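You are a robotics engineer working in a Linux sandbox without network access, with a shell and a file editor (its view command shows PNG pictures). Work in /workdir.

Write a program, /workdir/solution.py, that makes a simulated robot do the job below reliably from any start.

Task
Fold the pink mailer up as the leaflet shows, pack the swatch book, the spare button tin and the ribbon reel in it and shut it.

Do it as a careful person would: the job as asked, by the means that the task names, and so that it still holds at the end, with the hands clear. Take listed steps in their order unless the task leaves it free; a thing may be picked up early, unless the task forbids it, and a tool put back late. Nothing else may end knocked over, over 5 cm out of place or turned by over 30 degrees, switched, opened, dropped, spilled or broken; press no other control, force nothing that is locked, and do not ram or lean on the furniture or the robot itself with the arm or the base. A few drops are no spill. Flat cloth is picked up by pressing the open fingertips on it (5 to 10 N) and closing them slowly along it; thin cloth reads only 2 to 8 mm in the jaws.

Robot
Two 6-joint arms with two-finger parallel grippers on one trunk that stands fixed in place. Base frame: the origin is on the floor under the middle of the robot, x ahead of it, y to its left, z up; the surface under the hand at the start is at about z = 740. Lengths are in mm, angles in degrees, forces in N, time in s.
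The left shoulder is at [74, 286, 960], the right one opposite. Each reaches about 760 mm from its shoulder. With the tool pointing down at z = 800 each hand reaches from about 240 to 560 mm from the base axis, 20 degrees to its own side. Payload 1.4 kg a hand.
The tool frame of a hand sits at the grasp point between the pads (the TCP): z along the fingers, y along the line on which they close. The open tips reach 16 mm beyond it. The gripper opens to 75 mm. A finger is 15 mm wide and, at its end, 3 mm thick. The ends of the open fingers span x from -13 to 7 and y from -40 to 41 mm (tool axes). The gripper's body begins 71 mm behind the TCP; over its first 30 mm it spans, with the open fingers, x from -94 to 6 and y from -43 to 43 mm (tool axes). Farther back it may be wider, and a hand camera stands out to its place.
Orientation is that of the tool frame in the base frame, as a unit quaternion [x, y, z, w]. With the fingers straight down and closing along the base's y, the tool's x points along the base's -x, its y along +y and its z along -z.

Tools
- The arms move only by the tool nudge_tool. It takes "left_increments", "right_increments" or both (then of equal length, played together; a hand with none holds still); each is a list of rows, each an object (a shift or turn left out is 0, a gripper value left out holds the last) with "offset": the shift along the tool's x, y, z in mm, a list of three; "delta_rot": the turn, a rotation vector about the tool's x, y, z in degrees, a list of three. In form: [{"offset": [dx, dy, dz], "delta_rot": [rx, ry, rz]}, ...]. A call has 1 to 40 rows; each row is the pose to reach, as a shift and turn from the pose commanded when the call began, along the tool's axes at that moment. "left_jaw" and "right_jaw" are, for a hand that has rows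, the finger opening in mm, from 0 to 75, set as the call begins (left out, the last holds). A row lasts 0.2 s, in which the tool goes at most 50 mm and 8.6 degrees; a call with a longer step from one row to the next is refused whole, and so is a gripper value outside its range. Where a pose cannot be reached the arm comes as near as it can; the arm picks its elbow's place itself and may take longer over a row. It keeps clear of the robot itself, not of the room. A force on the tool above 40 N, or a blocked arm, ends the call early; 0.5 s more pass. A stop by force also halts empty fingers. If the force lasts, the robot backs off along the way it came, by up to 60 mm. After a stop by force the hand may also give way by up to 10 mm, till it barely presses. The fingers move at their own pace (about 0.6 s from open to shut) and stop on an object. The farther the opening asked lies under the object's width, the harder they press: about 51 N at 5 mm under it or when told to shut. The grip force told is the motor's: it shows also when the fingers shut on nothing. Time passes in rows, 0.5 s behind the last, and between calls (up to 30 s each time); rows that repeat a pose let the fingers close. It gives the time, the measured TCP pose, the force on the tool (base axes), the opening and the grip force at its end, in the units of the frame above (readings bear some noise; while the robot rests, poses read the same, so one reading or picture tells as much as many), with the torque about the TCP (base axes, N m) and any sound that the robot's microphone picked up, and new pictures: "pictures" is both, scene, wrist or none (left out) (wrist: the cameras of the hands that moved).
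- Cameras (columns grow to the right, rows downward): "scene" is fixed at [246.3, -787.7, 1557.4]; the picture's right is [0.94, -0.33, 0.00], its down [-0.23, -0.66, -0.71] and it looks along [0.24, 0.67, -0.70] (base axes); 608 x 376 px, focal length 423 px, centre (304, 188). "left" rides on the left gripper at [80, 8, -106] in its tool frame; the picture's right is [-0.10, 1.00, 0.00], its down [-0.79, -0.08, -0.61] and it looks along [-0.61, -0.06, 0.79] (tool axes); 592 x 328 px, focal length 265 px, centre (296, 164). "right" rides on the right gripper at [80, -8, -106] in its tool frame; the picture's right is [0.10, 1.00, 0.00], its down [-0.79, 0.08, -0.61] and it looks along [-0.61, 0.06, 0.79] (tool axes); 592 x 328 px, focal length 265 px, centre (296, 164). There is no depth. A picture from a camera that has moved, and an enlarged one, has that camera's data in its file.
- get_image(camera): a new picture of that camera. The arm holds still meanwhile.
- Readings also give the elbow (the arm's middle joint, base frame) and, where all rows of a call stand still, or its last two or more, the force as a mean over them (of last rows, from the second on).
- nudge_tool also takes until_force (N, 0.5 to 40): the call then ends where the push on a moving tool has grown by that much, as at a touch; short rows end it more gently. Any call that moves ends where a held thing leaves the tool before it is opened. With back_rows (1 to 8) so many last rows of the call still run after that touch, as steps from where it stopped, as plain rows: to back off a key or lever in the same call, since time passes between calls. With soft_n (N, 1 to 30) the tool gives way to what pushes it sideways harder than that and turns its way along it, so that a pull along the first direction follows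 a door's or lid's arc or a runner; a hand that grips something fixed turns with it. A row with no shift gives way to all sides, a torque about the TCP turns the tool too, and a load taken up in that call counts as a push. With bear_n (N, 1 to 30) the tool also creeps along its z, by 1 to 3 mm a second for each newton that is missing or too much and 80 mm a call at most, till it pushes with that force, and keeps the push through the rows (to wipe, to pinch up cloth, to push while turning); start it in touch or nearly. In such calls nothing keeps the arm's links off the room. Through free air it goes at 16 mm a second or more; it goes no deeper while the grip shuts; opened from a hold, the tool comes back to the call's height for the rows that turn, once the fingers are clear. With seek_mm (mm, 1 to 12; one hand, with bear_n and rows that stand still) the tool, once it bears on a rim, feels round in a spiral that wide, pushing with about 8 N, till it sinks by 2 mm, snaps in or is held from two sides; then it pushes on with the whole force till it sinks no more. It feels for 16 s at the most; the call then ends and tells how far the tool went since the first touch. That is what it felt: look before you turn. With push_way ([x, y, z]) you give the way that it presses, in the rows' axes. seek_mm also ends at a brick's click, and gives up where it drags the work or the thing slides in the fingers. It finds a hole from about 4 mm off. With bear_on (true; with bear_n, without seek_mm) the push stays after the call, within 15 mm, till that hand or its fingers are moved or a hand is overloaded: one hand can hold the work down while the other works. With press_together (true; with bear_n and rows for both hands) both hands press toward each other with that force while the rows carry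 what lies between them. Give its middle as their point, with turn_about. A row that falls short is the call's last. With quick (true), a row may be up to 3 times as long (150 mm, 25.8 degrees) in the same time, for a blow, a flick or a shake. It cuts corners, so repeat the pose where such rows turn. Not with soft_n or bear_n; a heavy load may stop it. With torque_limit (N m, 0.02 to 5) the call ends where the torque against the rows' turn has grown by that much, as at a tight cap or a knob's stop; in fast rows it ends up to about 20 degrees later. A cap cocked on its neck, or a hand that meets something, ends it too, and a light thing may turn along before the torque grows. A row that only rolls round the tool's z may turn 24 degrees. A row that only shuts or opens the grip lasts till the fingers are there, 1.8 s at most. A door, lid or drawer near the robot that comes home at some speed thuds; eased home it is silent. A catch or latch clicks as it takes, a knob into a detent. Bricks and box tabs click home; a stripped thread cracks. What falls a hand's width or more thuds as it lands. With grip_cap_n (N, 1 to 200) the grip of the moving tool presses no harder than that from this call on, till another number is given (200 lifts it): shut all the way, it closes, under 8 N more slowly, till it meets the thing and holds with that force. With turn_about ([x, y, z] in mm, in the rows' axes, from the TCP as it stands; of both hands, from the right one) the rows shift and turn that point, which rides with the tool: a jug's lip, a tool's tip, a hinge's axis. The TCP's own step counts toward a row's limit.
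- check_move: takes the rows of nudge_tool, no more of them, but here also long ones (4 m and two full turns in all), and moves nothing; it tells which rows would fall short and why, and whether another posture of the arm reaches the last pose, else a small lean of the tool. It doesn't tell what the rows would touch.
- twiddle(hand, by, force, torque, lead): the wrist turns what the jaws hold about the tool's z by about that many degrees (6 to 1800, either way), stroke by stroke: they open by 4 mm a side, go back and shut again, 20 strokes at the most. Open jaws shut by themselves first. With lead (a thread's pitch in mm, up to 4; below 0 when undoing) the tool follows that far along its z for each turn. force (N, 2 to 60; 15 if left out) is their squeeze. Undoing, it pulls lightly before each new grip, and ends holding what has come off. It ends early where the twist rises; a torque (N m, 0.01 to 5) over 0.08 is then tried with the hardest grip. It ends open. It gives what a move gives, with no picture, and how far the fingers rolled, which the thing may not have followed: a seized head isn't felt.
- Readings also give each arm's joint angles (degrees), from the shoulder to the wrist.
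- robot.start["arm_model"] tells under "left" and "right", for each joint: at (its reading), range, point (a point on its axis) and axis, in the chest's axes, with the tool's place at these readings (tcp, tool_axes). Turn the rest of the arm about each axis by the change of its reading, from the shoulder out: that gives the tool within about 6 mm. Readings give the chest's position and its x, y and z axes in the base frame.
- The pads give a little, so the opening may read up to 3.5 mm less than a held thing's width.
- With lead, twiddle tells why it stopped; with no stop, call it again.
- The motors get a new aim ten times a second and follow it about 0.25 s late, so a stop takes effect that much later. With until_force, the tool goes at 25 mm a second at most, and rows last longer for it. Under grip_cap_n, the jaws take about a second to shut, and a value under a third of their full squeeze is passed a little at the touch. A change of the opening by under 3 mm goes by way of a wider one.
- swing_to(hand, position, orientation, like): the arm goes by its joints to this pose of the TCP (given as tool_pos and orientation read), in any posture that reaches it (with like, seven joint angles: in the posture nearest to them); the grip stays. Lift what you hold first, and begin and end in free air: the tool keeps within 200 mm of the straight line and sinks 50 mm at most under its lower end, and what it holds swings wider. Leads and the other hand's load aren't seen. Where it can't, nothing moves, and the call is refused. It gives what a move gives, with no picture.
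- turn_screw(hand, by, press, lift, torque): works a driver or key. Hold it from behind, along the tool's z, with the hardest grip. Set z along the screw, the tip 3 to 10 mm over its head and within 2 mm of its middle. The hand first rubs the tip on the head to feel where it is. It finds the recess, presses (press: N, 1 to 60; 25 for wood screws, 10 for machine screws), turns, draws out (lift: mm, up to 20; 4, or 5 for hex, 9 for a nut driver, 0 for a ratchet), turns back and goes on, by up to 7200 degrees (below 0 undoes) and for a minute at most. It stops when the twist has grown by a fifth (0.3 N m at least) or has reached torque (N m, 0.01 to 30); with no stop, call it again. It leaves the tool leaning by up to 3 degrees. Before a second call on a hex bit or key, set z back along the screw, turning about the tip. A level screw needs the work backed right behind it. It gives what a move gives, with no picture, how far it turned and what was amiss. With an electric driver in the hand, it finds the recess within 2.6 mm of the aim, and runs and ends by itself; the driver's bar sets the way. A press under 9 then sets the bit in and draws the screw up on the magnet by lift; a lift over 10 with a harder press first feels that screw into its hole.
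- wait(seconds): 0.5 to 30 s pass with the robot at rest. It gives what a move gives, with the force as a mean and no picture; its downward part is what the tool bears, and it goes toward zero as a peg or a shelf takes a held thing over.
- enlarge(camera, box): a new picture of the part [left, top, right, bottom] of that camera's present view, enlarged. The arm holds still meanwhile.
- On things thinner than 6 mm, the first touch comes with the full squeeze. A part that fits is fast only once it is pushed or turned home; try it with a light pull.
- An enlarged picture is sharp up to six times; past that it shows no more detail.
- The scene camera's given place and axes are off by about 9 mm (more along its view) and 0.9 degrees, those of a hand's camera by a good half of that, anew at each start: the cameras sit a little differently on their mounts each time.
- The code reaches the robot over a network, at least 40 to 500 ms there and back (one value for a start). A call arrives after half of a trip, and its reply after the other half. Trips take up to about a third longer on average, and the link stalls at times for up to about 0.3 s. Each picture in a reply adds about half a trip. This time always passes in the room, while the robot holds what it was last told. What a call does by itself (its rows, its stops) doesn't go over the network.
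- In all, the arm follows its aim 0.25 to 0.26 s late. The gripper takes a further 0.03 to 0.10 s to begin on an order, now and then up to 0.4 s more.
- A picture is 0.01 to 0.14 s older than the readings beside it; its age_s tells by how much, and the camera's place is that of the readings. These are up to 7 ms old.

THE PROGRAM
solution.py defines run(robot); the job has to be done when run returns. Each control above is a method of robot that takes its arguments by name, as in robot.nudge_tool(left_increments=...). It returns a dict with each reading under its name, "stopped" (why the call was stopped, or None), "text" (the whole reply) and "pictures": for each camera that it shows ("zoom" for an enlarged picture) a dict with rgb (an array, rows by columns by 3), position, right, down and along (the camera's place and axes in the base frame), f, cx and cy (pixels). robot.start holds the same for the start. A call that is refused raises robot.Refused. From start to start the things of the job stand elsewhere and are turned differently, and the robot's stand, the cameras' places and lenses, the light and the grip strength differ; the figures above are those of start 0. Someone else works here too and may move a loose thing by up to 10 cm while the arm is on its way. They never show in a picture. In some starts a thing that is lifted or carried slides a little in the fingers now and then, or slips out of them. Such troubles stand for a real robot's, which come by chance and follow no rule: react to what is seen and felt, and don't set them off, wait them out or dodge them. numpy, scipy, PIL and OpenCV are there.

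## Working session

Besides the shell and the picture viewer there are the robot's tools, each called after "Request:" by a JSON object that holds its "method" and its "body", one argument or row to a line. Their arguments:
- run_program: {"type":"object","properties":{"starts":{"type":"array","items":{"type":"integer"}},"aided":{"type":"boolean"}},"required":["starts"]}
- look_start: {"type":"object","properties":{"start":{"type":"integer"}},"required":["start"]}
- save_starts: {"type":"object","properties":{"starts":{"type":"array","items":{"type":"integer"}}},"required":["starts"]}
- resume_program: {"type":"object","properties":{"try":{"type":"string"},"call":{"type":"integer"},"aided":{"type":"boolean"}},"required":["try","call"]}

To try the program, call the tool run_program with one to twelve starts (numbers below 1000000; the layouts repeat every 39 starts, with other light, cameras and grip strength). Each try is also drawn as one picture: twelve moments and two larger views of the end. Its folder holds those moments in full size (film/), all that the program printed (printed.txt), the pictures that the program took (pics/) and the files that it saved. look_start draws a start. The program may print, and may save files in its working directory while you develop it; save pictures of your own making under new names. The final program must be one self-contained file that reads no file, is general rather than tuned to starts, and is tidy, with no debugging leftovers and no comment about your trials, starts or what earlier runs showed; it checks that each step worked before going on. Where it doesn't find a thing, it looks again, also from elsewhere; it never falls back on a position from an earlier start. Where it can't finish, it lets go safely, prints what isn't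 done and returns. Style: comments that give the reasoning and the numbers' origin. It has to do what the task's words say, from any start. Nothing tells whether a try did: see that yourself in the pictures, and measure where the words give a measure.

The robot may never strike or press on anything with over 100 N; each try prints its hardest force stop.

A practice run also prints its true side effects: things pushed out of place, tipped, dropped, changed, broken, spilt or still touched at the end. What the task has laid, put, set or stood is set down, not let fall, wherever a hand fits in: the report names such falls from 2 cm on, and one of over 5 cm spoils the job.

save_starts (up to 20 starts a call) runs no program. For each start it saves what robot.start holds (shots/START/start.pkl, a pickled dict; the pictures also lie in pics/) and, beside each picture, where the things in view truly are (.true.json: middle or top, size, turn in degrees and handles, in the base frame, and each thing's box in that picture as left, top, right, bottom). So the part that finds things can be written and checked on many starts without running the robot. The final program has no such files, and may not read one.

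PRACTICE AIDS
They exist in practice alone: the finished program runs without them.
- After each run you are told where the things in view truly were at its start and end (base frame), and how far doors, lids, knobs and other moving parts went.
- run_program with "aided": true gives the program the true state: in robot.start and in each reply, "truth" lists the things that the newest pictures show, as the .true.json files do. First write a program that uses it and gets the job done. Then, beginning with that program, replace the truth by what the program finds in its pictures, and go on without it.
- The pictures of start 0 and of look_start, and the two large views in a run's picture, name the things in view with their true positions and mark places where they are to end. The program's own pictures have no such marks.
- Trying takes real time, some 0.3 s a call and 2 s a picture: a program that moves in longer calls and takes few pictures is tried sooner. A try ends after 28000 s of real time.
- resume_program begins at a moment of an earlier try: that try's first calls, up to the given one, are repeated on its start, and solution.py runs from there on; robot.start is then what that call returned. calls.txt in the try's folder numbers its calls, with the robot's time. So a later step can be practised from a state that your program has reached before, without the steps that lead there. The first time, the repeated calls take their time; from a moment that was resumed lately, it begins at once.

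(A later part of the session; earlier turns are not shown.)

```bash
cd /workdir; cat src/g_items.py src/h_push.py src/i_job.py
```

```text
# ---------------------------------------------------------------- the three things

# Where each thing goes on the mailer's floor: x, the y at which it is lowered and that to which it is slid, and
# the lean that keeps the gripper's body off the upright lid. The fingers need 51 mm to a side wall, the tuck
# flap 5 mm behind the front wall.
BERTHS = {"swatch book": (-30, 3, 3, 20), "ribbon reel": (30, 20, 29, 32), "spare button tin": (30, -25, -17, 16)}


def grasp_of(yaw, lean):
    """The hand in a thing's frame. It leans to its camera's side only, so that both fingertips stay level."""
    return hand_pose((0, 0, 3 + lean / 10), yaw, (-lean * cosd(yaw), -lean * sind(yaw)))


def above(hand, height):
    """A leaning hand draws back as it rises, or the thing under it would leave its camera's picture."""
    way = EZ - hand[:3, 2]
    return shifted(hand, height * way / way[2])


class Packer(LidFolder):
    def plan_places(self, views):
        """Choose where the blank is folded first, and its way from there round to face the robot."""
        self.table = free_table(views, self.box)
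        # A cabinet stands 20 mm beyond the table's left end, a chair 150 mm beyond the right one. What seems much
        # nearer than the table's half length is no end, but the near edge of a table that stands at a slant.
        for arm, gap in ((self.left, 15), (self.right, 130)):
            end = np.median(np.where(self.table > 0, arm.side * GRID[..., 1], 0).max(1)[55:95])
            arm.wall = gap + end if end > 330 else WALL
        room = np.where(GRID[..., 0] > 300, self.table, 99)     # the blank may hang over the table's near edge

        def clearance(places, points, enough):
            return min(enough, *(look_up(room, apply(box_pose(*place), points)).min() for place in places))

        def borne(place):
            """This place or one a little farther from the table's edge, so that all of the floor can be pressed."""
            corners = np.pad(PANELS["floor"].outline, ((0, 0), (0, 1)))
            return max((np.add(place, (abs(y) / 3, y, 0)) for y in (0, 15, -15, 30, -30)),
                       key=lambda place: min(5, look_up(self.table, apply(box_pose(*place), corners)).min()))

        self.shutting = borne((360, -40, -50))          # turned so, the upright lid is within the left hand's reach
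        # The first folds need both the front wall and the far end of the lid in reach, and the blank clear of the
        # robot's stand. It is turned to the left where the leaflet stands in the way of its right flap.
        y = min(114, self.left.wall - 512)
        self.first = np.array(max(((409, y, -8), (409, y, -2), (409, y, 4), (409, y + 12, 8)),
                                  key=lambda place: clearance([place], OUTLINE, 35)))
        facing = borne((378, 0, -90))
        self.detour = max(([(405, y - 20, -25), (384, y, -45), (372, y - 5, -65), (374, y - 86, -82), facing]
                           for y in (y + 86, y + 116, y + 146)),
                          key=lambda places: clearance(places, OUTLINE[np.abs(OUTLINE[:, 1]) < 60], 30))
        # These spots lie beyond all that the blank and the hands sweep while they fold.
        self.left.aside, self.right.aside = (300, max(520, self.detour[1][1] + 320)), (320, -440)

    def find_things(self, views):
        self.things = make_things(self.table)
        for thing in self.things:
            place, score = thing.search(views)
            thing.place = thing.refine(views, place)[0] if score > 0.45 else None
        for thing in self.things:
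            if thing.place is None:
                self.seek(thing, self.arms.values())
            thing.arm = self.left if thing.place[1, 3] > 0 else self.right

    def seek(self, thing, arms):
        """Look for a thing all over the table."""
        views = []
        for view in (view for arm in arms for view in self.survey(arm)):
            views.append(view)
            place, score = thing.search(views)
            if score > 0.62:
                break
        if score < 0.42:
            raise Trouble(f"the {thing.name} was not found")
        thing.place = thing.refine(views, place)[0]

    def clearance(self, hand):
        """How far the hand stays from the mailer and from the leaflet, which leans back by 30 degrees."""
        balls = apply(hand, HAND_BALLS[:, :3])
        rim = rim_at(self.box, self.angles)
        feet = balls - 0.45 * (balls[:, 2:] - TABLE) * EX
        room = np.where(feet[:, 0] > 450, look_up(self.table, feet), 99)
        return (np.minimum(room, np.linalg.norm(balls[:, None] - rim, axis=2).min(1)) - HAND_BALLS[:, 3]).min()

    def best_grasp(self, thing, place, leans):
        """The grasp that leaves the most room to the arm and the fingers, and its merit (below 0: none will do)."""
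        others = [other for other in self.things if other is not thing]
        prints = np.array([[x, y * (thing.width / 2 + 11), TIP] for x in (-20, -7, 6) for y in (-1, 1)])

        def merit(yaw, lean):
            hand = place @ grasp_of(yaw, lean)
            fingers = apply(hand, prints)
            free = min([other.gap(fingers).min() for other in others] + [self.clearance(hand), 15])
            room = min([thing.arm.room(above(hand, up)) for up in (0, 35, 70)] + [12])
            on_card = panel_at(apply(inverse(self.box), fingers)).any() and not self.angles
            return min(free + 3, 2 * room - 4) + 0.3 * (free + room) - lean / 5 - 4 * on_card

        best = max((merit(yaw, lean), yaw, lean) for yaw in range(0, 360, 15 if thing.round else 180) for lean in leans)
        return grasp_of(*best[1:]), best[0]

    def holds(self, thing):
        """A thing may slip out at any time. The pads give, so the opening reads a little under its width."""
        thing.arm.load = thing if abs(thing.arm.opening - thing.width + 1) < 5 else None
        return thing.arm.load is not None

    def release(self, thing, jaw):
        self.grip(thing.arm, jaw, grip_cap_n=200)
        thing.arm.load = None

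    def take(self, thing, leans):
        """Pick a thing up, after a look from above and one from close by, since it may have been moved meanwhile."""
        for _ in range(8):
            thing.grasp, _ = self.best_grasp(thing, thing.place, leans)
            with contextlib.suppress(Stopped):
                score, shift = self.close_in(thing)
                if score > 0.55 and shift > 12:         # it lies a little aside: plan the grasp anew
                    self.rise(thing.arm, 70)
                    continue
                if score > 0.55 and self.lift(thing):
                    return
            self.find_again(thing)
        raise Trouble(f"the {thing.name} could not be picked up")

    def close_in(self, thing):
        """Bring the open fingers over a thing. Tells how well it was seen, and how far from where it was expected."""
        arm, views = thing.arm, []
        for approach, height in ((self.swing, 70), (self.move, 24)):
            approach(arm, above(thing.place @ thing.grasp, height), jaw=75, rest=2)
            views.append(self.picture(arm))
            place, score = thing.refine(views[-1:], thing.place)
            shift = distance(place, thing.place)[0]
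            if score < 0.55 or shift > 12:
                thing.place = place
                break
            thing.place = thing.refine(views, thing.place)[0]
        return score, shift

    def lift(self, thing):
        arm, hand = thing.arm, thing.place @ thing.grasp
        self.move(arm, shifted(hand, 20 * EZ), hand, jaw=thing.width + 20, step=6)
        if arm.pose[2, 3] > hand[2, 3] + 7:             # a finger stands on it
            return False
        self.grip(arm, 0, grip_cap_n=25)
        self.move(arm, shifted(hand, 24 * EZ), step=10)
        return self.holds(thing)

    def set_down(self, thing, place):
        self.move(thing.arm, place @ thing.grasp, step=7)
        self.release(thing, thing.width + 18)
        self.rise(thing.arm, 70)
        thing.place = lying(*place[:2, 3]) if thing.round else place

    def put_back(self, thing):
        """Return a carried thing to where it was taken from, over the top of the mailer's walls."""
        self.rise(thing.arm, 100)
        self.move(thing.arm, *(above(thing.place @ thing.grasp, height) for height in (90, 24)))
        self.set_down(thing, thing.place)

    def find_again(self, thing):
        arm = thing.arm
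        if arm.load:
            self.put_back(thing)
        self.rise(arm, 20)
        self.release(thing, 75)
        self.rise(arm, 130)
        self.seek(thing, [arm])

    def free_spot(self, thing):
        """The place nearest to the side of the table where a thing has room and can be taken up again for packing."""
        arm, size = thing.arm, math.hypot(thing.length, thing.width) / 2 if not thing.round else thing.width / 2
        room = np.min([other.gap(GRID) - 22 for other in self.things if other is not thing] + [self.table], axis=0)
        card = (panel_at(apply(inverse(self.box), GRID)) == 0).astype(np.uint8)
        room = np.minimum(room, CELL * cv2.distanceTransform(card, cv2.DIST_L2, 5) - 10)
        far = np.linalg.norm(GRID[..., :2] - arm.aside, axis=-1) + 20 * np.maximum(size + 15 - room, 0)
        far += np.maximum(290 - GRID[..., 0], 0)        # nearer than this the hand is cramped by its own shoulder
        return GRID.reshape(-1, 3)[far.argmin(), :2]

    def set_aside(self, thing):
        arm, lean = thing.arm, BERTHS[thing.name][3]

        def merit(place):
            """The carry has to be within reach, and so has the book's grasp for packing later."""
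            room = min(arm.room(between(thing.place, place, share) @ thing.grasp) for share in (0.35, 0.7, 1))
            later = 0 if thing.round else min(self.best_grasp(thing, place, (lean,))[1], 15)
            return 3 * min(room, 8) + later - distance(place, thing.place)[1] / 50

        for _ in range(4):
            self.take(thing, (0, 12, 24, 36))
            spot = self.free_spot(thing)
            goal = max((lying(*spot, yaw) for yaw in range(0, 360, 15)), key=merit)
            with contextlib.suppress(Stopped):
                self.move(arm, shifted(goal @ thing.grasp, 24 * EZ))
            if self.holds(thing) and distance(arm.pose, goal @ thing.grasp)[0] < 60:
                self.set_down(thing, goal)
                return
            self.find_again(thing)
        raise Trouble(f"the {thing.name} could not be moved out of the way")

    def clear_table(self):
        """The things lie where the flat blank has to go, so they are put by the table's sides first."""
        for thing in sorted(self.things, key=lambda thing: -abs(thing.place[1, 3])):
            x, y = thing.place[:2, 3] - thing.arm.aside
            clear = y * thing.arm.side > (-75 if thing.round else -20) and x < 110
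            if not clear or self.best_grasp(thing, thing.place, BERTHS[thing.name][3:])[1] < 8:
                self.set_aside(thing)
                self.park(thing.arm)

    def lies_inside(self, thing):
        """Look steeply down into the tray."""
        arm = thing.arm
        beside = self.side(arm)((200, -30, 140), 90, (8, -14))
        self.move(arm, beside, self.side(arm)((62, -12, 125), 90, (8, -12)), jaw=75, rest=2)
        views = [self.picture(arm)]
        self.move(arm, beside)
        return any(thing.refine(views, self.box @ pose(rot([0, 0, yaw]), CARD / 2 * EZ), 72)[1] > 0.45
                   for yaw in ((0,) if thing.round else range(0, 180, 30)))

    def carry_in(self, thing):
        """Carry a thing to its berth, let go there and draw the hand out. Tells whether it lies in the tray.

        It is carried low as far as it can be, and enters the tray near the middle: if it has slid in the fingers,
        it then meets a wall's face and not its edge.
        """
        arm, (x, y, slid, lean) = thing.arm, BERTHS[thing.name]

        def hand(x, y, height):
            return Place(self.box)((x, y, CARD / 2 + 3 + lean / 10 + height), 0, (0, -lean))

        over, outside = hand(x, y / 3, 95), hand(-190 * arm.side, -40, 115)
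        self.move(arm, hand(-210 * arm.side, -20, 22), step=30)
        if not self.holds(thing):
            return False
        for stations, step in (([hand(-165 * arm.side, -30, 95), over], 30),
                               ([hand(x, y / 3, 72), hand(x, y, 25), hand(x, y, 12)], 12),
                               ([hand(x, y, 0), hand(x, slid, 0)], 5)):
            self.move(arm, *stations, step=step)
            if not self.holds(thing):
                break
        held = arm.load is not None
        if held and arm.pose[2, 3] > arm.target[2, 3] + THICKNESS + 10:     # it has caught on a wall
            return False
        self.release(thing, thing.width + 8 if held else 0)
        self.rise(arm, 60)
        self.move(arm, over, outside, step=20)
        self.see((0, 0, 0), 150)
        return held or self.lies_inside(thing)

    def pack(self, thing):
        for _ in range(4):
            self.take(thing, BERTHS[thing.name][3:])
            with contextlib.suppress(Stopped):
                if self.carry_in(thing):
                    self.park(thing.arm)
                    return
            self.holds(thing)
            self.find_again(thing)
            self.look(thing.arm)
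        raise Trouble(f"the {thing.name} could not be packed")

    def pack_all(self):
        for thing in self.things:
            self.pack(thing)


# ---------------------------------------------------------------- pushing the flat blank into place

FIRST_SLACK = np.array([13, 25, 5])         # mm and degrees by which the blank may miss its first place
STROKE_STEP, STROKE_STEPS = 18, 12


def place_of(box):
    return np.array([box[0, 3], box[1, 3], rotvec(box)[2]])


def moved(places, points):
    """Points of the blank (as complex numbers) when it lies at these places (x, y, yaw)."""
    return places[..., 0] + 1j * places[..., 1] + points * np.exp(1j * np.radians(places[..., 2]))


def plane(points):
    return np.stack([points.real, points.imag, np.full(points.shape, TABLE)], -1)


def make_strokes():
    """Pushes square to the blank's straight edges: the finger's path, and the blank's shift and turn on the way.

    A sheet that is pushed at r from the middle of its area turns by (r x f) / c^2 for each mm that it goes,
    where c is the mean distance of its area from that middle.
    """
    area = (np.argwhere(PANEL_MAP > 0) - 640) @ [0.5, 0.5j]
    middle = area.mean()
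    spread = np.abs(area - middle).mean()
    contacts, fingers, shifts, turns = [], [], [], []
    for point, out in zip(RIM[:, :2] @ [1, 1j], RIM_OUT[:, :2] @ [1, 1j]):
        card = panel_at(plane(point + out * np.array([-2 - 13j, -2 + 13j, 3 - 17j, 3 + 17j, 3, 26 - 17j, 26 + 17j]))) > 0
        if card[:2].all() and not card[2:].any() and all(abs(point - other) > 26 for other in contacts):
            contacts.append(point)
            spin = ((point - middle).conjugate() * -out).imag / spread ** 2 + 1e-9
            pole = middle - 1j * out / spin
            turn = np.exp(1j * np.sign(spin) * STROKE_STEP * np.arange(STROKE_STEPS + 1) / abs(point - pole))
            fingers.append(np.r_[point + 16 * out, pole + (point + 5 * out - pole) * turn[1:]])
            shifts.append(pole * (1 - turn[1:]))
            turns.append(np.angle(turn[1:], deg=True))
    return np.array(fingers), np.array(shifts), np.array(turns)


class PushPlanner:
    """Searches for the fewest strokes of one finger that bring the blank to its first place."""

    def __init__(self, table, things, goal, arms):
        self.goal = goal
        self.fingers, self.shifts, self.turns = make_strokes()
        loose = np.min([thing.gap(GRID) for thing in things], axis=0)
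        far = GRID[..., 0] > 300            # nearer than this, what is not table is the air beyond its edge
        room = np.minimum(np.minimum(np.where(far, table, 99), loose + 8), GRID[..., 0] - 128)
        self.low = np.array([250, -200, -180])
        self.cell = np.array([8, 8, 3])
        places = np.stack(np.mgrid[250:600:8, -200:400:8, -180:180:3], -1)
        self.room = np.full(places.shape[:-1], 99.)
        for point in OUTLINE[::6, :2] @ [1, 1j]:
            self.room = np.minimum(self.room, look_up(room, plane(moved(places, point))))
        # A hand gets its fingertips down to the table within 585 mm of its shoulder, leaning by 30 degrees at most.
        x, y = GRID[..., 0], GRID[..., 1]
        self.reach = {arm: (np.hypot(x - 60, y - 300 * arm.side) < 585) & (x > 245) & (arm.side * y > -130)
                      & (arm.side * y < arm.wall - 90) & (table > np.where(far, 55, 14)) & (loose > 35) for arm in arms}

    def cells(self, places):
        places = np.concatenate([places[..., :2], wrap(places[..., 2:])], -1)
        cells = np.clip(np.round((places - self.low) / self.cell), 0, np.array(self.room.shape) - 1).astype(int)
        return np.ravel_multi_index(np.moveaxis(cells, -1, 0), self.room.shape)

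    def off(self, places):
        """How far places are from the first place, in units of its slack."""
        gap = places - self.goal
        return np.abs(np.concatenate([gap[..., :2], wrap(gap[..., 2:])], -1)) / FIRST_SLACK

    def effort(self, arm, paths):
        """What a stroke up to each point of these paths costs this hand: about 1, or inf if it is out of reach.

        A finger that is pushed straight away from its shoulder may dig into the table, so that costs more.
        """
        outward = (unit(paths[..., :1, :2] - [60, 300 * arm.side]) * unit(paths[..., 1:2, :2] - paths[..., :1, :2])).sum(-1)
        cost = 1 + 5 * np.maximum(outward - 0.6, 0) - arm.side * paths[..., :1, 1] / 1e4
        return np.where(np.logical_and.accumulate(look_up(self.reach[arm], paths), -1)[..., 1:], cost, np.inf)

    def first_stroke(self, place, shunned):
        """The best plan's first stroke, at none of the shunned contacts: the contact, the hand and the finger's path."""
        least = min(self.room.flat[self.cells(place)] - 4, 14)
        places, costs, firsts, best = place[None], np.zeros(1), None, (np.inf, None)
        reached = np.full(self.room.size, np.inf)
        for _ in range(14):
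            here = places[:, None, None]
            shift = moved(here, self.shifts)
            after = np.stack([shift.real, shift.imag, here[..., 2] + self.turns], -1)
            cells, fingers = self.cells(after), plane(moved(here, self.fingers))
            room = self.room.flat[cells]
            hands = np.array([self.effort(arm, fingers) for arm in self.reach])
            cost = costs[:, None, None] + hands.min(0) + np.cumsum(0.02 + 0.012 * np.maximum(30 - room, 0), -1)
            if firsts is None:
                start, cost[0, shunned] = (hands[:, 0], fingers[0]), np.inf
            chosen = np.argwhere(np.logical_and.accumulate(room > least, -1) & (cost < reached[cells]))
            firsts = chosen[:, 1:] if firsts is None else firsts[chosen[:, 0]]
            places, costs, cells = (table[tuple(chosen.T)] for table in (after, cost, cells))
            off = self.off(places)
            final = np.where(off.max(1) < 0.6, costs + off.max(1), np.inf)
            if len(final) and final.min() < best[0]:
                best = final.min(), firsts[final.argmin()]
            if not len(final) or best[0] < costs.min() + 1:
                break
            # Keep the most promising plans, but only one in each neighbourhood, so that detours stay among them.
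            order = np.argsort(costs + np.linalg.norm(off * FIRST_SLACK / [90, 90, 22], axis=1))
            order = order[np.sort(np.unique(np.round(places[order] / [24, 24, 7]) @ [1, 1e2, 1e4], return_index=True)[1])]
            places, costs, firsts = (table[order[:1200]] for table in (places, costs, firsts))
            reached[cells[order[:1200]]] = costs
        if best[1] is None:
            raise Trouble("there is no room to push the mailer to where it can be folded")
        (hands, fingers), (contact, last) = start, best[1]
        return contact, list(self.reach)[hands[:, contact, last].argmin()], fingers[contact, :last + 2]


class Pusher(Packer):
    def stroke(self, arm, path):
        """Slide the shut fingertips along the table; 3 N keep them down although the arm's height is 2 mm in doubt."""
        x, y = path[:, :2].mean(0) - [60, 300 * arm.side]
        bearing, inward, ways = math.degrees(math.atan2(y, x)), -unit([x, y]), unit(np.diff(path, axis=0))

        def merit(choice):
            hands = [hand_pose(point, *choice) for point in (path[0], path[-1])]
            room = min(arm.room(shifted(hand, up * EZ)) for hand in hands for up in (0, 45))
            # Where friction bends the soft wrist so that the fingertips dig in, they stick like a pushed stick.
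            sinking = [arm.softness(arm.solve(hand)[0])[2] for hand in hands]
            digging = max(give @ way / give[2] for give, way in zip(sinking, ways[[0, -1]]))
            return (min(room, 12) - np.linalg.norm(choice[1]) / 8 - abs(choice[0] - bearing) / 100
                    - 12 * max(digging - 0.3, 0))

        style = max(((bearing + turn, lean * inward + ahead * ways.mean(0)[:2]) for turn in (-90, -45, 0, 45, 90)
                     for lean in (-10, 0, 12, 22, 32) for ahead in (0, 15)), key=merit)
        hands = [hand_pose(point, *style) for point in path]
        self.swing(arm, shifted(hands[0], 45 * EZ), jaw=0)
        self.move(arm, shifted(hands[0], 10 * EZ))
        self.move(arm, (hands[0], -3 * EZ), *((hand, 2 * way - 3 * EZ) for hand, way in zip(hands[1:], ways)),
                  (shifted(hands[-1], 3 * EZ - 7 * ways[-1]), 0 * EZ), shifted(hands[-1], 22 * EZ - 9 * ways[-1]), step=9)
        self.rise(arm, 45)

    def watch(self, arm):
        self.swing(arm, hand_pose([330, 290 * arm.side, 970], -60 * arm.side, (-8, 24 * arm.side)), jaw=75, rest=2)

    def find_flat(self):
        """Both hands watch the flat blank from its sides."""
        views = [self.picture(arm) for arm in self.arms.values()]
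        fit = Fit(views, match_blank(views)[0], {}, {"box": (15, 5), "camera": (0.2, 1)}, (14, 8, 4, 3, 3))
        if fit.met.sum() < 200 or fit.share < 0.7:
            raise Trouble("the mailer does not lie flat where the hands can see it")
        self.box = fit.box

    def push_into_place(self):
        planner = PushPlanner(self.table, self.things, self.first, self.arms.values())
        for arm in self.arms.values():
            self.watch(arm)
        self.find_flat()
        shunned = []
        for _ in range(30):
            before = self.box
            if planner.off(place_of(before)).max() < 1:
                return
            contact, arm, path = planner.first_stroke(place_of(before), shunned)
            try:
                self.stroke(arm, path)
            except Stopped:
                self.back_off(arm)
            self.watch(arm)
            self.find_flat()
            shunned = shunned + [contact] if sum(distance(before, self.box)) < 5 else []
        raise Trouble("the mailer could not be pushed to where it can be folded")


# ---------------------------------------------------------------- the job

class Job(Pusher):
    def steps(self):
        """The leaflet's order. The things go in before the lid's flaps are folded, which would overhang the tray."""
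        return [("clear the table", self.prepare),
                ("push the blank into place", self.push_into_place),
                ("raise the back wall", self.fold_back),
                ("raise the front wall", self.fold_front),
                ("turn the mailer round", self.bring_round),
                ("fold and lock the side walls", self.fold_sides),
                ("pack the three things", self.pack_all),
                ("fold the lid's wings and tuck flap", self.fold_flaps),
                ("shut the lid", self.shut)]

    def prepare(self):
        views = self.calibrate()
        self.plan_places(views)
        self.find_things(views)
        self.clear_table()

    def let_go(self):
        """Set down what is carried, take any push off, and lift both hands clear."""
        for arm in self.arms.values():
            with contextlib.suppress(Trouble, self.robot.Refused):
                if arm.load:
                    self.put_back(arm.load)
                self.move(arm, arm.pose, step=7)
                self.back_off(arm)
                self.rise(arm, 150)


def run(robot):
    job = Job(robot)
    steps = job.steps()
    for number, (_, step) in enumerate(steps):
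        try:
            step()
        except (Trouble, robot.Refused) as trouble:
            job.let_go()
            print(f"Stopped, because {trouble}. Not done:", "; ".join(name for name, _ in steps[number:]))
            return
    print("The mailer is folded, packed and shut.")
```

```bash
cd /workdir; cat src/e1_vision.py src/e2_calibrate.py
```

```text
# ---------------------------------------------------------------- pictures

CELL = 4                                    # mm of the table in one cell of a view from above
GRID = np.stack(np.meshgrid(np.arange(100., 900, CELL), np.arange(-660., 720, CELL), TABLE, indexing="ij"), -1)[:, :, 0]


WOOD = np.array([174, 140, 102.])           # the table's colour in a picture that has no colour cast


def pinkness(rgb):
    """About 0.11 on the card and 0 on wood or anything grey."""
    return (rgb[..., 0] + rgb[..., 2] - 2 * rgb[..., 1]) / (rgb.sum(-1) + 30)


def blueness(rgb):
    """About -0.14 on the wood and 0 on the card, also where the red channel is burnt out."""
    return (rgb[..., 2] - rgb[..., 1]) / (rgb[..., 2] + rgb[..., 1] + 20)


class View:
    """A picture, and the camera's pose by the present knowledge of the arm's errors."""

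    def __init__(self, picture, arm=None):
        self.rgb = picture["rgb"].astype(np.float32)
        self.focal, self.centre = picture["f"], np.array([picture["cx"], picture["cy"]]) - 0.5
        self.camera = pose(np.c_[picture["right"], picture["down"], picture["along"]], picture["position"])
        self.arm, self.classes = arm, None
        self.open = np.ones(self.rgb.shape[:2], np.float32)         # 1 where the own hand is not in the way
        if arm:
            self.q, self.way = arm.q.copy(), arm.way.copy()
            self.update()
            self.mask_hand(arm.opening / 2)
            self.balance(arm.gains)

    def balance(self, gains):
        """Take a colour cast out. Where red is burnt out it is guessed from green, between the wood's and the card's."""
        burnt = self.rgb[..., 0] > 250
        self.rgb = self.rgb * np.float32(gains)
        self.rgb[..., 0] = np.maximum(self.rgb[..., 0], 1.3 * burnt * self.rgb[..., 1])
        self.rgb = np.minimum(self.rgb, 255)

    def update(self):
        self.hand = true_pose(self.arm.side, self.q, self.arm.errors, self.way)
        self.camera = self.hand @ camera_mount(self.arm.side, self.arm.errors)

    def mask_hand(self, half):
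        """Each finger is a wedge that is 24 mm thick and 86 mm wide where it meets the gripper's body."""
        hulls = [[(x, sign * (half + y), z) for z, back, thick in ((TIP + 4, -9, 7), (-68, -84, 30))
                  for x in (back, 10) for y in (-4, thick)] for sign in (1, -1)]
        hulls.append([(x, y, z) for x in (-94, 8) for y in (-50, 50) for z in (-62, -95)])
        for hull in hulls:
            corners = self.project(apply(self.hand, hull))
            cv2.fillConvexPoly(self.open, cv2.convexHull(np.round(corners).astype(np.int32)), 0)

    def project(self, points):
        local = apply(inverse(self.camera), points)
        return np.where(local[..., 2:] > 1, local[..., :2] / np.maximum(local[..., 2:], 1) * self.focal + self.centre, -99)

    def sample(self, image, points):
        """An image's values at a table of points in the room; 0 outside the picture."""
        return cv2.remap(image, self.project(points).astype(np.float32), None, cv2.INTER_LINEAR)

    def evidence(self):
        """For each pixel 1 on card, -1 on wood and 0 on anything else."""
        rgb = cv2.blur(self.rgb, (3, 3))
        pink, blue, lit = pinkness(rgb), blueness(rgb), rgb[..., 1] > 45
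        card = lit & (pink < 0.24) & ((pink > 0.06) | (pink > 0.02) & (blue > -0.04) & (rgb[..., 1] > 190))
        wood = lit & (pink < 0.045) & (blue < -0.07)
        return self.open * (card.astype(np.float32) - wood)


def table_colour(wood):
    """The usual colour among these pixels of wood. The darker ones are shadow, or a wooden floor."""
    if len(wood) < 50:
        return WOOD
    return np.median(wood[wood[:, 1] > 0.65 * np.percentile(wood[:, 1], 90)], axis=0)


def colour_gains(views):
    """The factors for red, green and blue that give the table its own colour in these pictures of one camera."""
    zone = GRID[40:115, 60:270]
    rgb = np.concatenate([view.sample(view.rgb * view.open[..., None], zone).reshape(-1, 3) for view in views])
    usual = table_colour(rgb[(blueness(rgb) < -0.08) & (rgb[:, 1] > 70) & (rgb[:, 0] < 245)])
    return WOOD / WOOD[1] * usual[1] / usual


# ---------------------------------------------------------------- finding the mailer in pictures

def draw_blank(scale, size, yaw=0):
    """The flat blank with each panel's number (from 1), at `scale` mm a cell, its origin in the middle."""
    image = np.zeros((2 * size + 1, 2 * size + 1), np.uint8)
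    for number, panel in enumerate(PANELS.values(), 1):
        corners = panel.outline @ rot([0, 0, yaw])[:2, :2].T / scale + size
        cv2.fillPoly(image, [np.round(corners[:, ::-1] * 16).astype(np.int32)], number, shift=4)
    return image


PANEL_MAP = draw_blank(0.5, 640)


def panel_at(points):
    cells = np.clip(np.round(points[..., :2] * 2) + 640, 0, 1280).astype(int)
    return PANEL_MAP[cells[..., 0], cells[..., 1]]


def make_rim(step=4):
    """Points on all panels' outlines: panel number, place, outward direction, and the panel beyond (0: none)."""
    rim = []
    for number, panel in enumerate(PANELS.values(), 1):
        for start, end in zip(panel.outline, np.roll(panel.outline, -1, axis=0)):
            count = int(np.linalg.norm(end - start) / step)
            way = unit(end - start)
            rim += [(number, *(start + (end - start) * (k + 0.5) / count), 0, way[1], -way[0], 0) for k in range(count)]
    rim = np.array(rim)
    return rim[:, 0].astype(int), rim[:, 1:4], rim[:, 4:], panel_at(rim[:, 1:4] + rim[:, 4:]).astype(int)


RIM_PANEL, RIM, RIM_OUT, RIM_NEXT = make_rim()
RIM_CUT = RIM_NEXT == 0
OUTLINE = RIM[RIM_CUT & (panel_at(RIM + 7 * RIM_OUT) == 0)]


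def carried_by(hinge):
    """Which points of the rim turn with this hinge."""
    def hangs_on(name):
        return name is not None and (name == hinge or hangs_on(PANELS[name].parent))

    return np.array([False] + [hangs_on(name) for name in PANELS])[RIM_PANEL]


CARRIED = {name: carried_by(name) for name in HINGES}


def match_blank(views, yaws=range(-180, 180, 5)):
    """Where the flat blank fits best into these views of the table, and the share of it that they bear out."""
    seen = np.array([view.sample(view.evidence(), GRID) for view in views])
    size, best = 90, (-1, None)
    evidence = np.pad(seen.sum(0) / np.maximum(np.abs(seen).sum(0), 1), size)
    for yaw in yaws:
        card = (draw_blank(CELL, size, yaw) > 0).astype(np.float32)
        pattern = 2 * card - cv2.dilate(card, np.ones((21, 21)))            # card inside, 40 mm of table round it
        _, score, _, (column, row) = cv2.minMaxLoc(cv2.matchTemplate(evidence, pattern, cv2.TM_CCORR))
        if score / np.abs(pattern).sum() > best[0]:
            best = score / np.abs(pattern).sum(), box_pose(*GRID[row, column, :2], yaw)
    return best[1], best[0]


def card_depth(frames, eye, points):
    """How far along each line from the eye (0) through a point (1) the first card lies; inf if there is none."""
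    depth = np.full(points.shape[:-1], np.inf)
    for number, frame in enumerate(frames, 1):
        start = (eye - frame[:3, 3]) @ frame[:3, :3]
        rays = (points - eye) @ frame[:3, :3]
        share = -start[2] / np.where(rays[..., 2] == 0, 1e-9, rays[..., 2])
        hit = (share > 0) & (share < depth) & (panel_at(start + share[..., None] * rays) == number)
        depth[hit] = share[hit]
    return depth


def placed_panels(box, angles):
    return np.array([box @ frame for frame in panel_frames(angles).values()])


def rim_seen(view, frames, index=slice(None)):
    """Points of the rim on the faces that look to the camera: place, outward direction as seen, mm a pixel, and the
    step from the card's middle to that face."""
    eye, own = view.camera[:3, 3], frames[RIM_PANEL[index] - 1]
    points = np.einsum("nij,nj->ni", own[:, :3, :3], RIM[index]) + own[:, :3, 3]
    outward, normal = np.einsum("nij,nj->ni", own[:, :3, :3], RIM_OUT[index]), own[:, :3, 2]
    face = normal * np.sign(((eye - points) * normal).sum(1))[:, None] * CARD / 2
    points += face
    across = unit(np.cross(np.cross(normal, outward), points - eye))
    across *= np.sign((across * outward).sum(1))[:, None]
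    return points, across, np.linalg.norm(points - eye, axis=1)[:, None] / view.focal, (face, outward)


def trace_edges(view, pink, frames, reach):
    """Look for the pink faces' edges within `reach` pixels of where the model has them.

    Gives the numbers of the rim's points that should show, their places, the direction of the search (scaled
    to pixels a mm), by how many pixels the edge lies farther out, and whether there was one.
    """
    eye = view.camera[:3, 3]
    points, across, pixel, (face, outward) = rim_seen(view, frames)
    cut_width = -2 * (face * across).sum(1) / pixel[:, 0]
    before, inside, outside, lower = card_depth(
        frames, eye, np.array([points, points - 3 * pixel * across, points + 5 * pixel * across,
                               points - 2 * face + 0.5 * outward]))
    # An edge shows against the room, or against more card if the grey corrugation of the cut lies between.
    shows = (before > 0.99) & (inside < np.inf) & ((outside == np.inf) | RIM_CUT & (cut_width > 1.5) & (lower > 1))
    shows &= view.sample(view.open, points[:, None] + (pixel * across)[:, None] * [[-4], [4]]).min(1) > 0.99
    index = np.flatnonzero(shows)
    if not len(index):
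        return index, points[index], across[index], np.zeros(0), np.zeros(0, bool)
    steps = np.arange(-reach - 5, reach + 5.1, 0.5)
    line = points[index, None] + (pixel * across)[index, None] * steps[:, None]
    values, light = view.sample(pink, line), view.sample(view.rgb[..., 1] * view.open, line)
    fall = values[:, 8:-12] - values[:, 12:-8]
    # What is dark right behind an edge is a hand in front of the card; what is dark before it is not card.
    lit = (light[:, 20:] > 0.35 * light[:, 6:-14]) & (light[:, 6:-14] > 40) & (values[:, 5:-15] > 0.035)
    rating = fall * lit * (1 - 0.3 * np.abs(steps[10:-10]) / reach)
    best, rows = 1 + rating[:, 1:-1].argmax(1), np.arange(len(index))
    early, peak, late = (fall[rows, best + k] for k in (-1, 0, 1))
    offset = steps[10 + best] + np.clip((late - early) / np.maximum(2 * peak - early - late, 1e-6) / 4, -0.25, 0.25)
    return index, points[index], (across / pixel)[index], offset, rating[rows, best] > 0.025


class Fit:
    """The mailer's place, some of its hinges and the cameras' poses, drawn onto the edges in the pictures.

    `loose` is how well the place (mm, deg), the cameras (deg, mm) and each hinge (deg) are known before.
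    """

    def __init__(self, views, box, angles, loose, reaches):
        hinges = [name for name in loose if name in HINGES]
        sigma = np.r_[np.repeat(loose["box"], (2, 1)), [loose[name] for name in hinges],
                      np.tile(np.repeat(loose["camera"], 3), len(views))]
        first = 3 + len(hinges)
        pinks, stated = [pinkness(view.rgb) for view in views], [view.camera for view in views]
        x = np.zeros(len(sigma))
        self.box, self.angles = box, dict(angles)
        for reach in reaches:
            frames = placed_panels(self.box, self.angles)
            named = dict(zip(PANELS, frames))
            blocks, traced = [], []
            for k, (view, pink) in enumerate(zip(views, pinks)):
                index, points, across, offset, found = trace_edges(view, pink, frames, reach)

                def turning(centre):
                    return np.radians(np.cross(points - centre, across))

                block = np.zeros((len(index), len(sigma)))
                block[:, :3] = np.c_[across[:, :2], turning(self.box[:3, 3])[:, 2]]
                for column, name in enumerate(hinges, 3):
                    frame, panel = named[name], PANELS[name]
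                    block[:, column] = turning(apply(frame, panel.pivot)) @ frame[:3, :3] @ panel.axis * CARRIED[name][index]
                block[:, first + 6 * k:first + 6 * k + 6] = -np.c_[turning(view.camera[:3, 3]), across]
                blocks.append(block)
                traced.append((index, offset, found))
            slopes = np.concatenate(blocks) * sigma
            index, offset, found = map(np.concatenate, zip(*traced))
            step = np.zeros(len(sigma))
            for width in (reach / 2, reach / 4, reach / 6):
                # Neighbouring points share their errors, so each counts as if it were off by 1.5 pixels.
                weight = found / (1 + ((offset - slopes @ step) / max(width, 0.7)) ** 2) / 1.5 ** 2
                information = slopes.T @ (slopes * weight[:, None]) + np.eye(len(sigma))
                step = np.linalg.solve(information, slopes.T @ (weight * offset) - x / sigma)
            x += step * sigma
            self.box = pose(rot([0, 0, x[2]]) @ box[:3, :3], box[:3, 3] + [x[0], x[1], 0])
            self.angles.update({name: angles.get(name, 0) + turn for name, turn in zip(hinges, x[3:])})
            for view, camera, change in zip(views, stated, x[first:].reshape(-1, 6)):
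                view.camera = pose(rot(change[:3]) @ camera[:3, :3], camera[:3, 3] + change[3:])
        self.cameras = [view.camera for view in views]
        for view, camera in zip(views, stated):
            view.camera = camera
        self.covariance = np.linalg.inv(information) * np.outer(sigma, sigma)
        self.doubt = dict(zip(["x", "y", "yaw"] + hinges, np.sqrt(np.diag(self.covariance))))
        self.index, self.met = index, found & (np.abs(offset - slopes @ step) < 1.2)
        self.share = self.met.sum() / max(len(index), 1)


# ---------------------------------------------------------------- learning the arms' errors

FINGER_ENDS = np.array([[5.4, -38.8, 15.6], [5.4, 38.8, 15.6]])     # the open fingers' corners that the camera sees
NEAR = 500                                  # until the table has been seen, the hands stay this near to the robot
UNMODELLED = np.diag(np.repeat([0.08, 0.4], 3) ** 2)                # of a camera's pose, in deg and mm


def find_finger_end(view, guess):
    """The upper end of the dark finger near this pixel, if it stands against something light."""
    column, row = np.round(guess).astype(int) - 22
    light = cv2.resize(view.rgb[row:row + 48, column:column + 44].mean(-1), None, fx=6, fy=6,
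                       interpolation=cv2.INTER_CUBIC)
    if np.percentile(light[:36], 5) < 85:
        return None
    dark = light < (np.median(light[:60]) + np.percentile(light, 4)) / 2
    labels = cv2.connectedComponents(dark.astype(np.uint8))[1]
    if not labels[-1].any():
        return None
    finger = labels == np.bincount(labels[-1][labels[-1] > 0]).argmax()
    top = finger.any(1).argmax()
    end = np.flatnonzero(finger[min(top + 9, len(finger) - 1)])
    if top < 10 or len(end) > 60:
        return None
    return np.array([column + (end.mean() + 0.5) / 6, row + top / 6]) - 0.5


def least_squares(misfit, sigma, rounds=6):
    """Gauss-Newton on unknowns that lie round 0 with these sigmas. `misfit` gives rows; a row far off counts less."""
    x = np.zeros(len(sigma))
    for turn in range(rounds):
        rows = misfit(x)
        slopes = np.array([(misfit(x + step) - rows).ravel() * 1e3 for step in np.diag(sigma * 1e-3)]).T
        weight = np.repeat(1 / (1 + (rows ** 2).mean(1) / (4 + 1e4 * 0.05 ** turn)), rows.shape[1])
        x -= sigma * np.linalg.solve(slopes.T @ (slopes * weight[:, None]) + np.eye(len(x)),
                                     slopes.T @ (weight * rows.ravel()) + x / sigma)
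    return x


class Looker(Robot):
    def picture(self, arm):
        return View(self.call("get_image", camera=arm.name)["pictures"][arm.name], arm)

    def way_is_free(self, arm, tool):
        """Whether a swing to this pose stays near the robot and clear of it, and well above the table."""
        q, room = arm.solve(tool)
        if room < 8:
            return False
        for share in np.linspace(1, 0.1, 10):
            hand = arm.pose_at(arm.goal + share * (q - arm.goal))
            balls = apply(hand, np.r_[HAND_BALLS[:, :3], [[0, -40, TIP], [0, 40, TIP]]])
            radii = np.r_[HAND_BALLS[:, 3], 0, 0]
            if (arm.room(hand) < 4 or (balls[:, 2] - radii).min() < TABLE + 50
                    or (balls[:, 0] + radii - (balls[:, 2] - TABLE) / 4).max() > NEAR):
                return False
        return True

    def survey(self, arm):
        """Pictures that together cover the hand's own side of the table. The hand ends parked."""
        for x, y, z, yaw, lean in ((370, 370, 960, -60, (0, 8)), (370, 220, 960, -70, (0, 0)), (340, 230, 950, 35, (-15, 0)),
                                   (370, 400, 940, -5, (-20, 0)), (290, 440, 940, 0, (0, 0)), (330, 400, 930, -35, (0, 0))):
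            hand = hand_pose([x, y * arm.side, z], yaw * arm.side, (lean[0], lean[1] * arm.side))
            self.swing(arm, hand, jaw=75, rest=2)
            yield self.picture(arm)

    def tour(self, arm, count, seed=0):
        """Pictures of the flat blank from postures like those of the work: low, and leaning to the hand's side."""
        chance, outline, views = np.random.default_rng(seed), apply(self.box, OUTLINE), []
        for attempt in range(20000):
            lean = chance.normal((-8, 14 * arm.side), 22)
            tool = hand_pose(chance.uniform((250, -90, 800), (500, 250, 910)) * [1, arm.side, 1],
                             arm.side * chance.uniform(-120, 60), lean)
            local = apply(inverse(tool @ camera_mount(arm.side, arm.errors)), outline)
            across, down = local[:, :2].T / np.maximum(local[:, 2], 1)
            # The picture reaches to 1.1 and 0.6 of the focal length; the fingers cover much of its lower half.
            shown = (np.abs(across) < 1.05) & (down > -0.56) & (down < np.where(np.abs(across) < 0.27, 0.4, 0.03))
            if np.linalg.norm(lean) < 55 and shown.mean() > 0.45 - attempt / 1e5 and self.way_is_free(arm, tool):
                self.swing(arm, tool, rest=2)
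                views.append(self.picture(arm))
                if len(views) == count:
                    break
        self.rise(arm, 150)
        self.park(arm)
        return views

    def sight_blank(self, view):
        """The camera's pose against the flat blank, or None if the picture shows too little of it."""
        box, _ = match_blank([view], rotvec(self.box)[2] + np.arange(-12, 13, 4))
        fit = Fit([view], box, {}, {"box": (1e-3, 1e-3), "camera": (4, 25)}, (24, 16, 10, 6, 4, 3, 3))
        if fit.met.sum() < 120 or fit.share < 0.75:
            return None
        scale = np.linalg.cholesky(np.linalg.inv(fit.covariance[3:, 3:] + UNMODELLED)).T
        return view, gravity_torque(view.arm.side, view.q), fit, scale

    def sight_all(self, views, sightings):
        """Try the views that gave no sighting yet, by what is now known of the arms. Counts each arm's sightings."""
        for view in views:
            view.update()
            if view not in sightings and (sighting := self.sight_blank(view)):
                sightings[view] = sighting
        return {arm: sum(view.arm is arm for view in sightings) for arm in self.arms.values()}

    def learn_errors(self, views):
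        """A wrist may be off by more than the search for edges reaches, so the errors are learnt in two rounds."""
        sightings = {}
        for arm in self.arms.values():
            for pitch, roll in ((0, 0), (6, 0), (-6, 0), (0, 6), (0, -6)):
                arm.errors[3], arm.errors[5] = pitch, roll
                if self.sight_all([view for view in views if view.arm is arm], sightings)[arm] >= 5:
                    break
        self.adjust(sightings.values())
        counts = self.sight_all(views, sightings)
        for seed in (1, 2):
            if min(counts.values()) < 10:
                views += self.tour(min(counts, key=counts.get), 8, seed)
                counts = self.sight_all(views, sightings)
        if min(counts.values()) < 6 or self.adjust(sightings.values()) > 2:
            raise Trouble("the arms' errors could not be learnt")
        for view in views:
            view.update()

    def adjust(self, sightings):
        """Fit both arms' errors and the blank's place to the sightings, and the cameras' mounts to the fingers.

        Gives the usual misfit that is left, in sigmas.
        """
        count, rough, ends, known = len(ARM_SIGMA), self.box, {}, {}
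        for arm in self.arms.values():
            views = [view for view, *_ in sightings if view.arm is arm]
            found = [[find_finger_end(view, end) for end in view.project(apply(view.hand, FINGER_ENDS))]
                     for view in views]
            found = [pair for pair in found if all(end is not None for end in pair)]
            if not found:
                raise Trouble(f"the {arm.name} camera did not see enough of the mailer to learn the arm's errors")
            ends[arm] = (np.median(found, axis=0) - views[0].centre) / views[0].focal, views[0].focal

        def unpack(x):
            box = shifted(rough @ pose(rot([0, 0, x[-1]])), [x[-3], x[-2], 0])
            return box, {self.left: x[:count], self.right: x[count:2 * count]}

        def rows_of(arm, errors, box):
            mount, rows = camera_mount(arm.side, errors), []
            for view, load, fit, scale in sightings:
                if view.arm is arm:
                    camera = fit.box @ inverse(box) @ true_pose(arm.side, view.q, errors, view.way, load) @ mount
                    seen = fit.cameras[0]
                    rows.append(scale @ np.r_[rotvec(seen[:3, :3] @ camera[:3, :3].T), seen[:3, 3] - camera[:3, 3]])
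            local = apply(inverse(mount), FINGER_ENDS)
            # The fingers' ends are found to about 0.4 pixels.
            return rows + [np.r_[(local[:, :2] / local[:, 2:] - ends[arm][0]).ravel() * ends[arm][1] / 0.4, 0, 0]]

        def misfit(x):
            box, errors = unpack(x)
            keys = {arm: (arm, errors[arm].tobytes(), box.tobytes()) for arm in errors}
            for arm, key in keys.items():
                if key not in known:
                    known[key] = rows_of(arm, errors[arm], box)
            return np.concatenate([known[key] for key in keys.values()])

        x = least_squares(misfit, np.r_[ARM_SIGMA, ARM_SIGMA, 30, 30, 5])
        self.box, errors = unpack(x)
        for arm in errors:
            arm.errors = errors[arm]
        self.misfit = misfit(x)  # DEV
        return np.median(np.abs(misfit(x)))

    def calibrate(self):
        """Find the blank, then use it as the target from which the arms' errors are learnt."""
        start = self.robot.start["pictures"]
        views = [View(start[name], arm) for name, arm in self.arms.items()]
        for arm in self.arms.values():
            self.park(arm)
        for arm in self.arms.values():
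            views += self.survey(arm)
            own = [view for view in views if view.arm is arm]
            arm.gains = colour_gains(own)
            for view in own:
                view.balance(arm.gains)
        scene = View(start["scene"])
        scene.balance(colour_gains([scene]))
        self.box, share = match_blank(views + [scene])
        if share < 0.5:
            self.box = box_pose(400, 0, -90)
            for arm in self.arms.values():
                views += self.tour(arm, 4)
            self.box, share = match_blank(views)
        if share < 0.5:
            raise Trouble("the mailer was not found")
        for arm in self.arms.values():
            views += self.tour(arm, 12)
        self.learn_errors(views)
        return views
```

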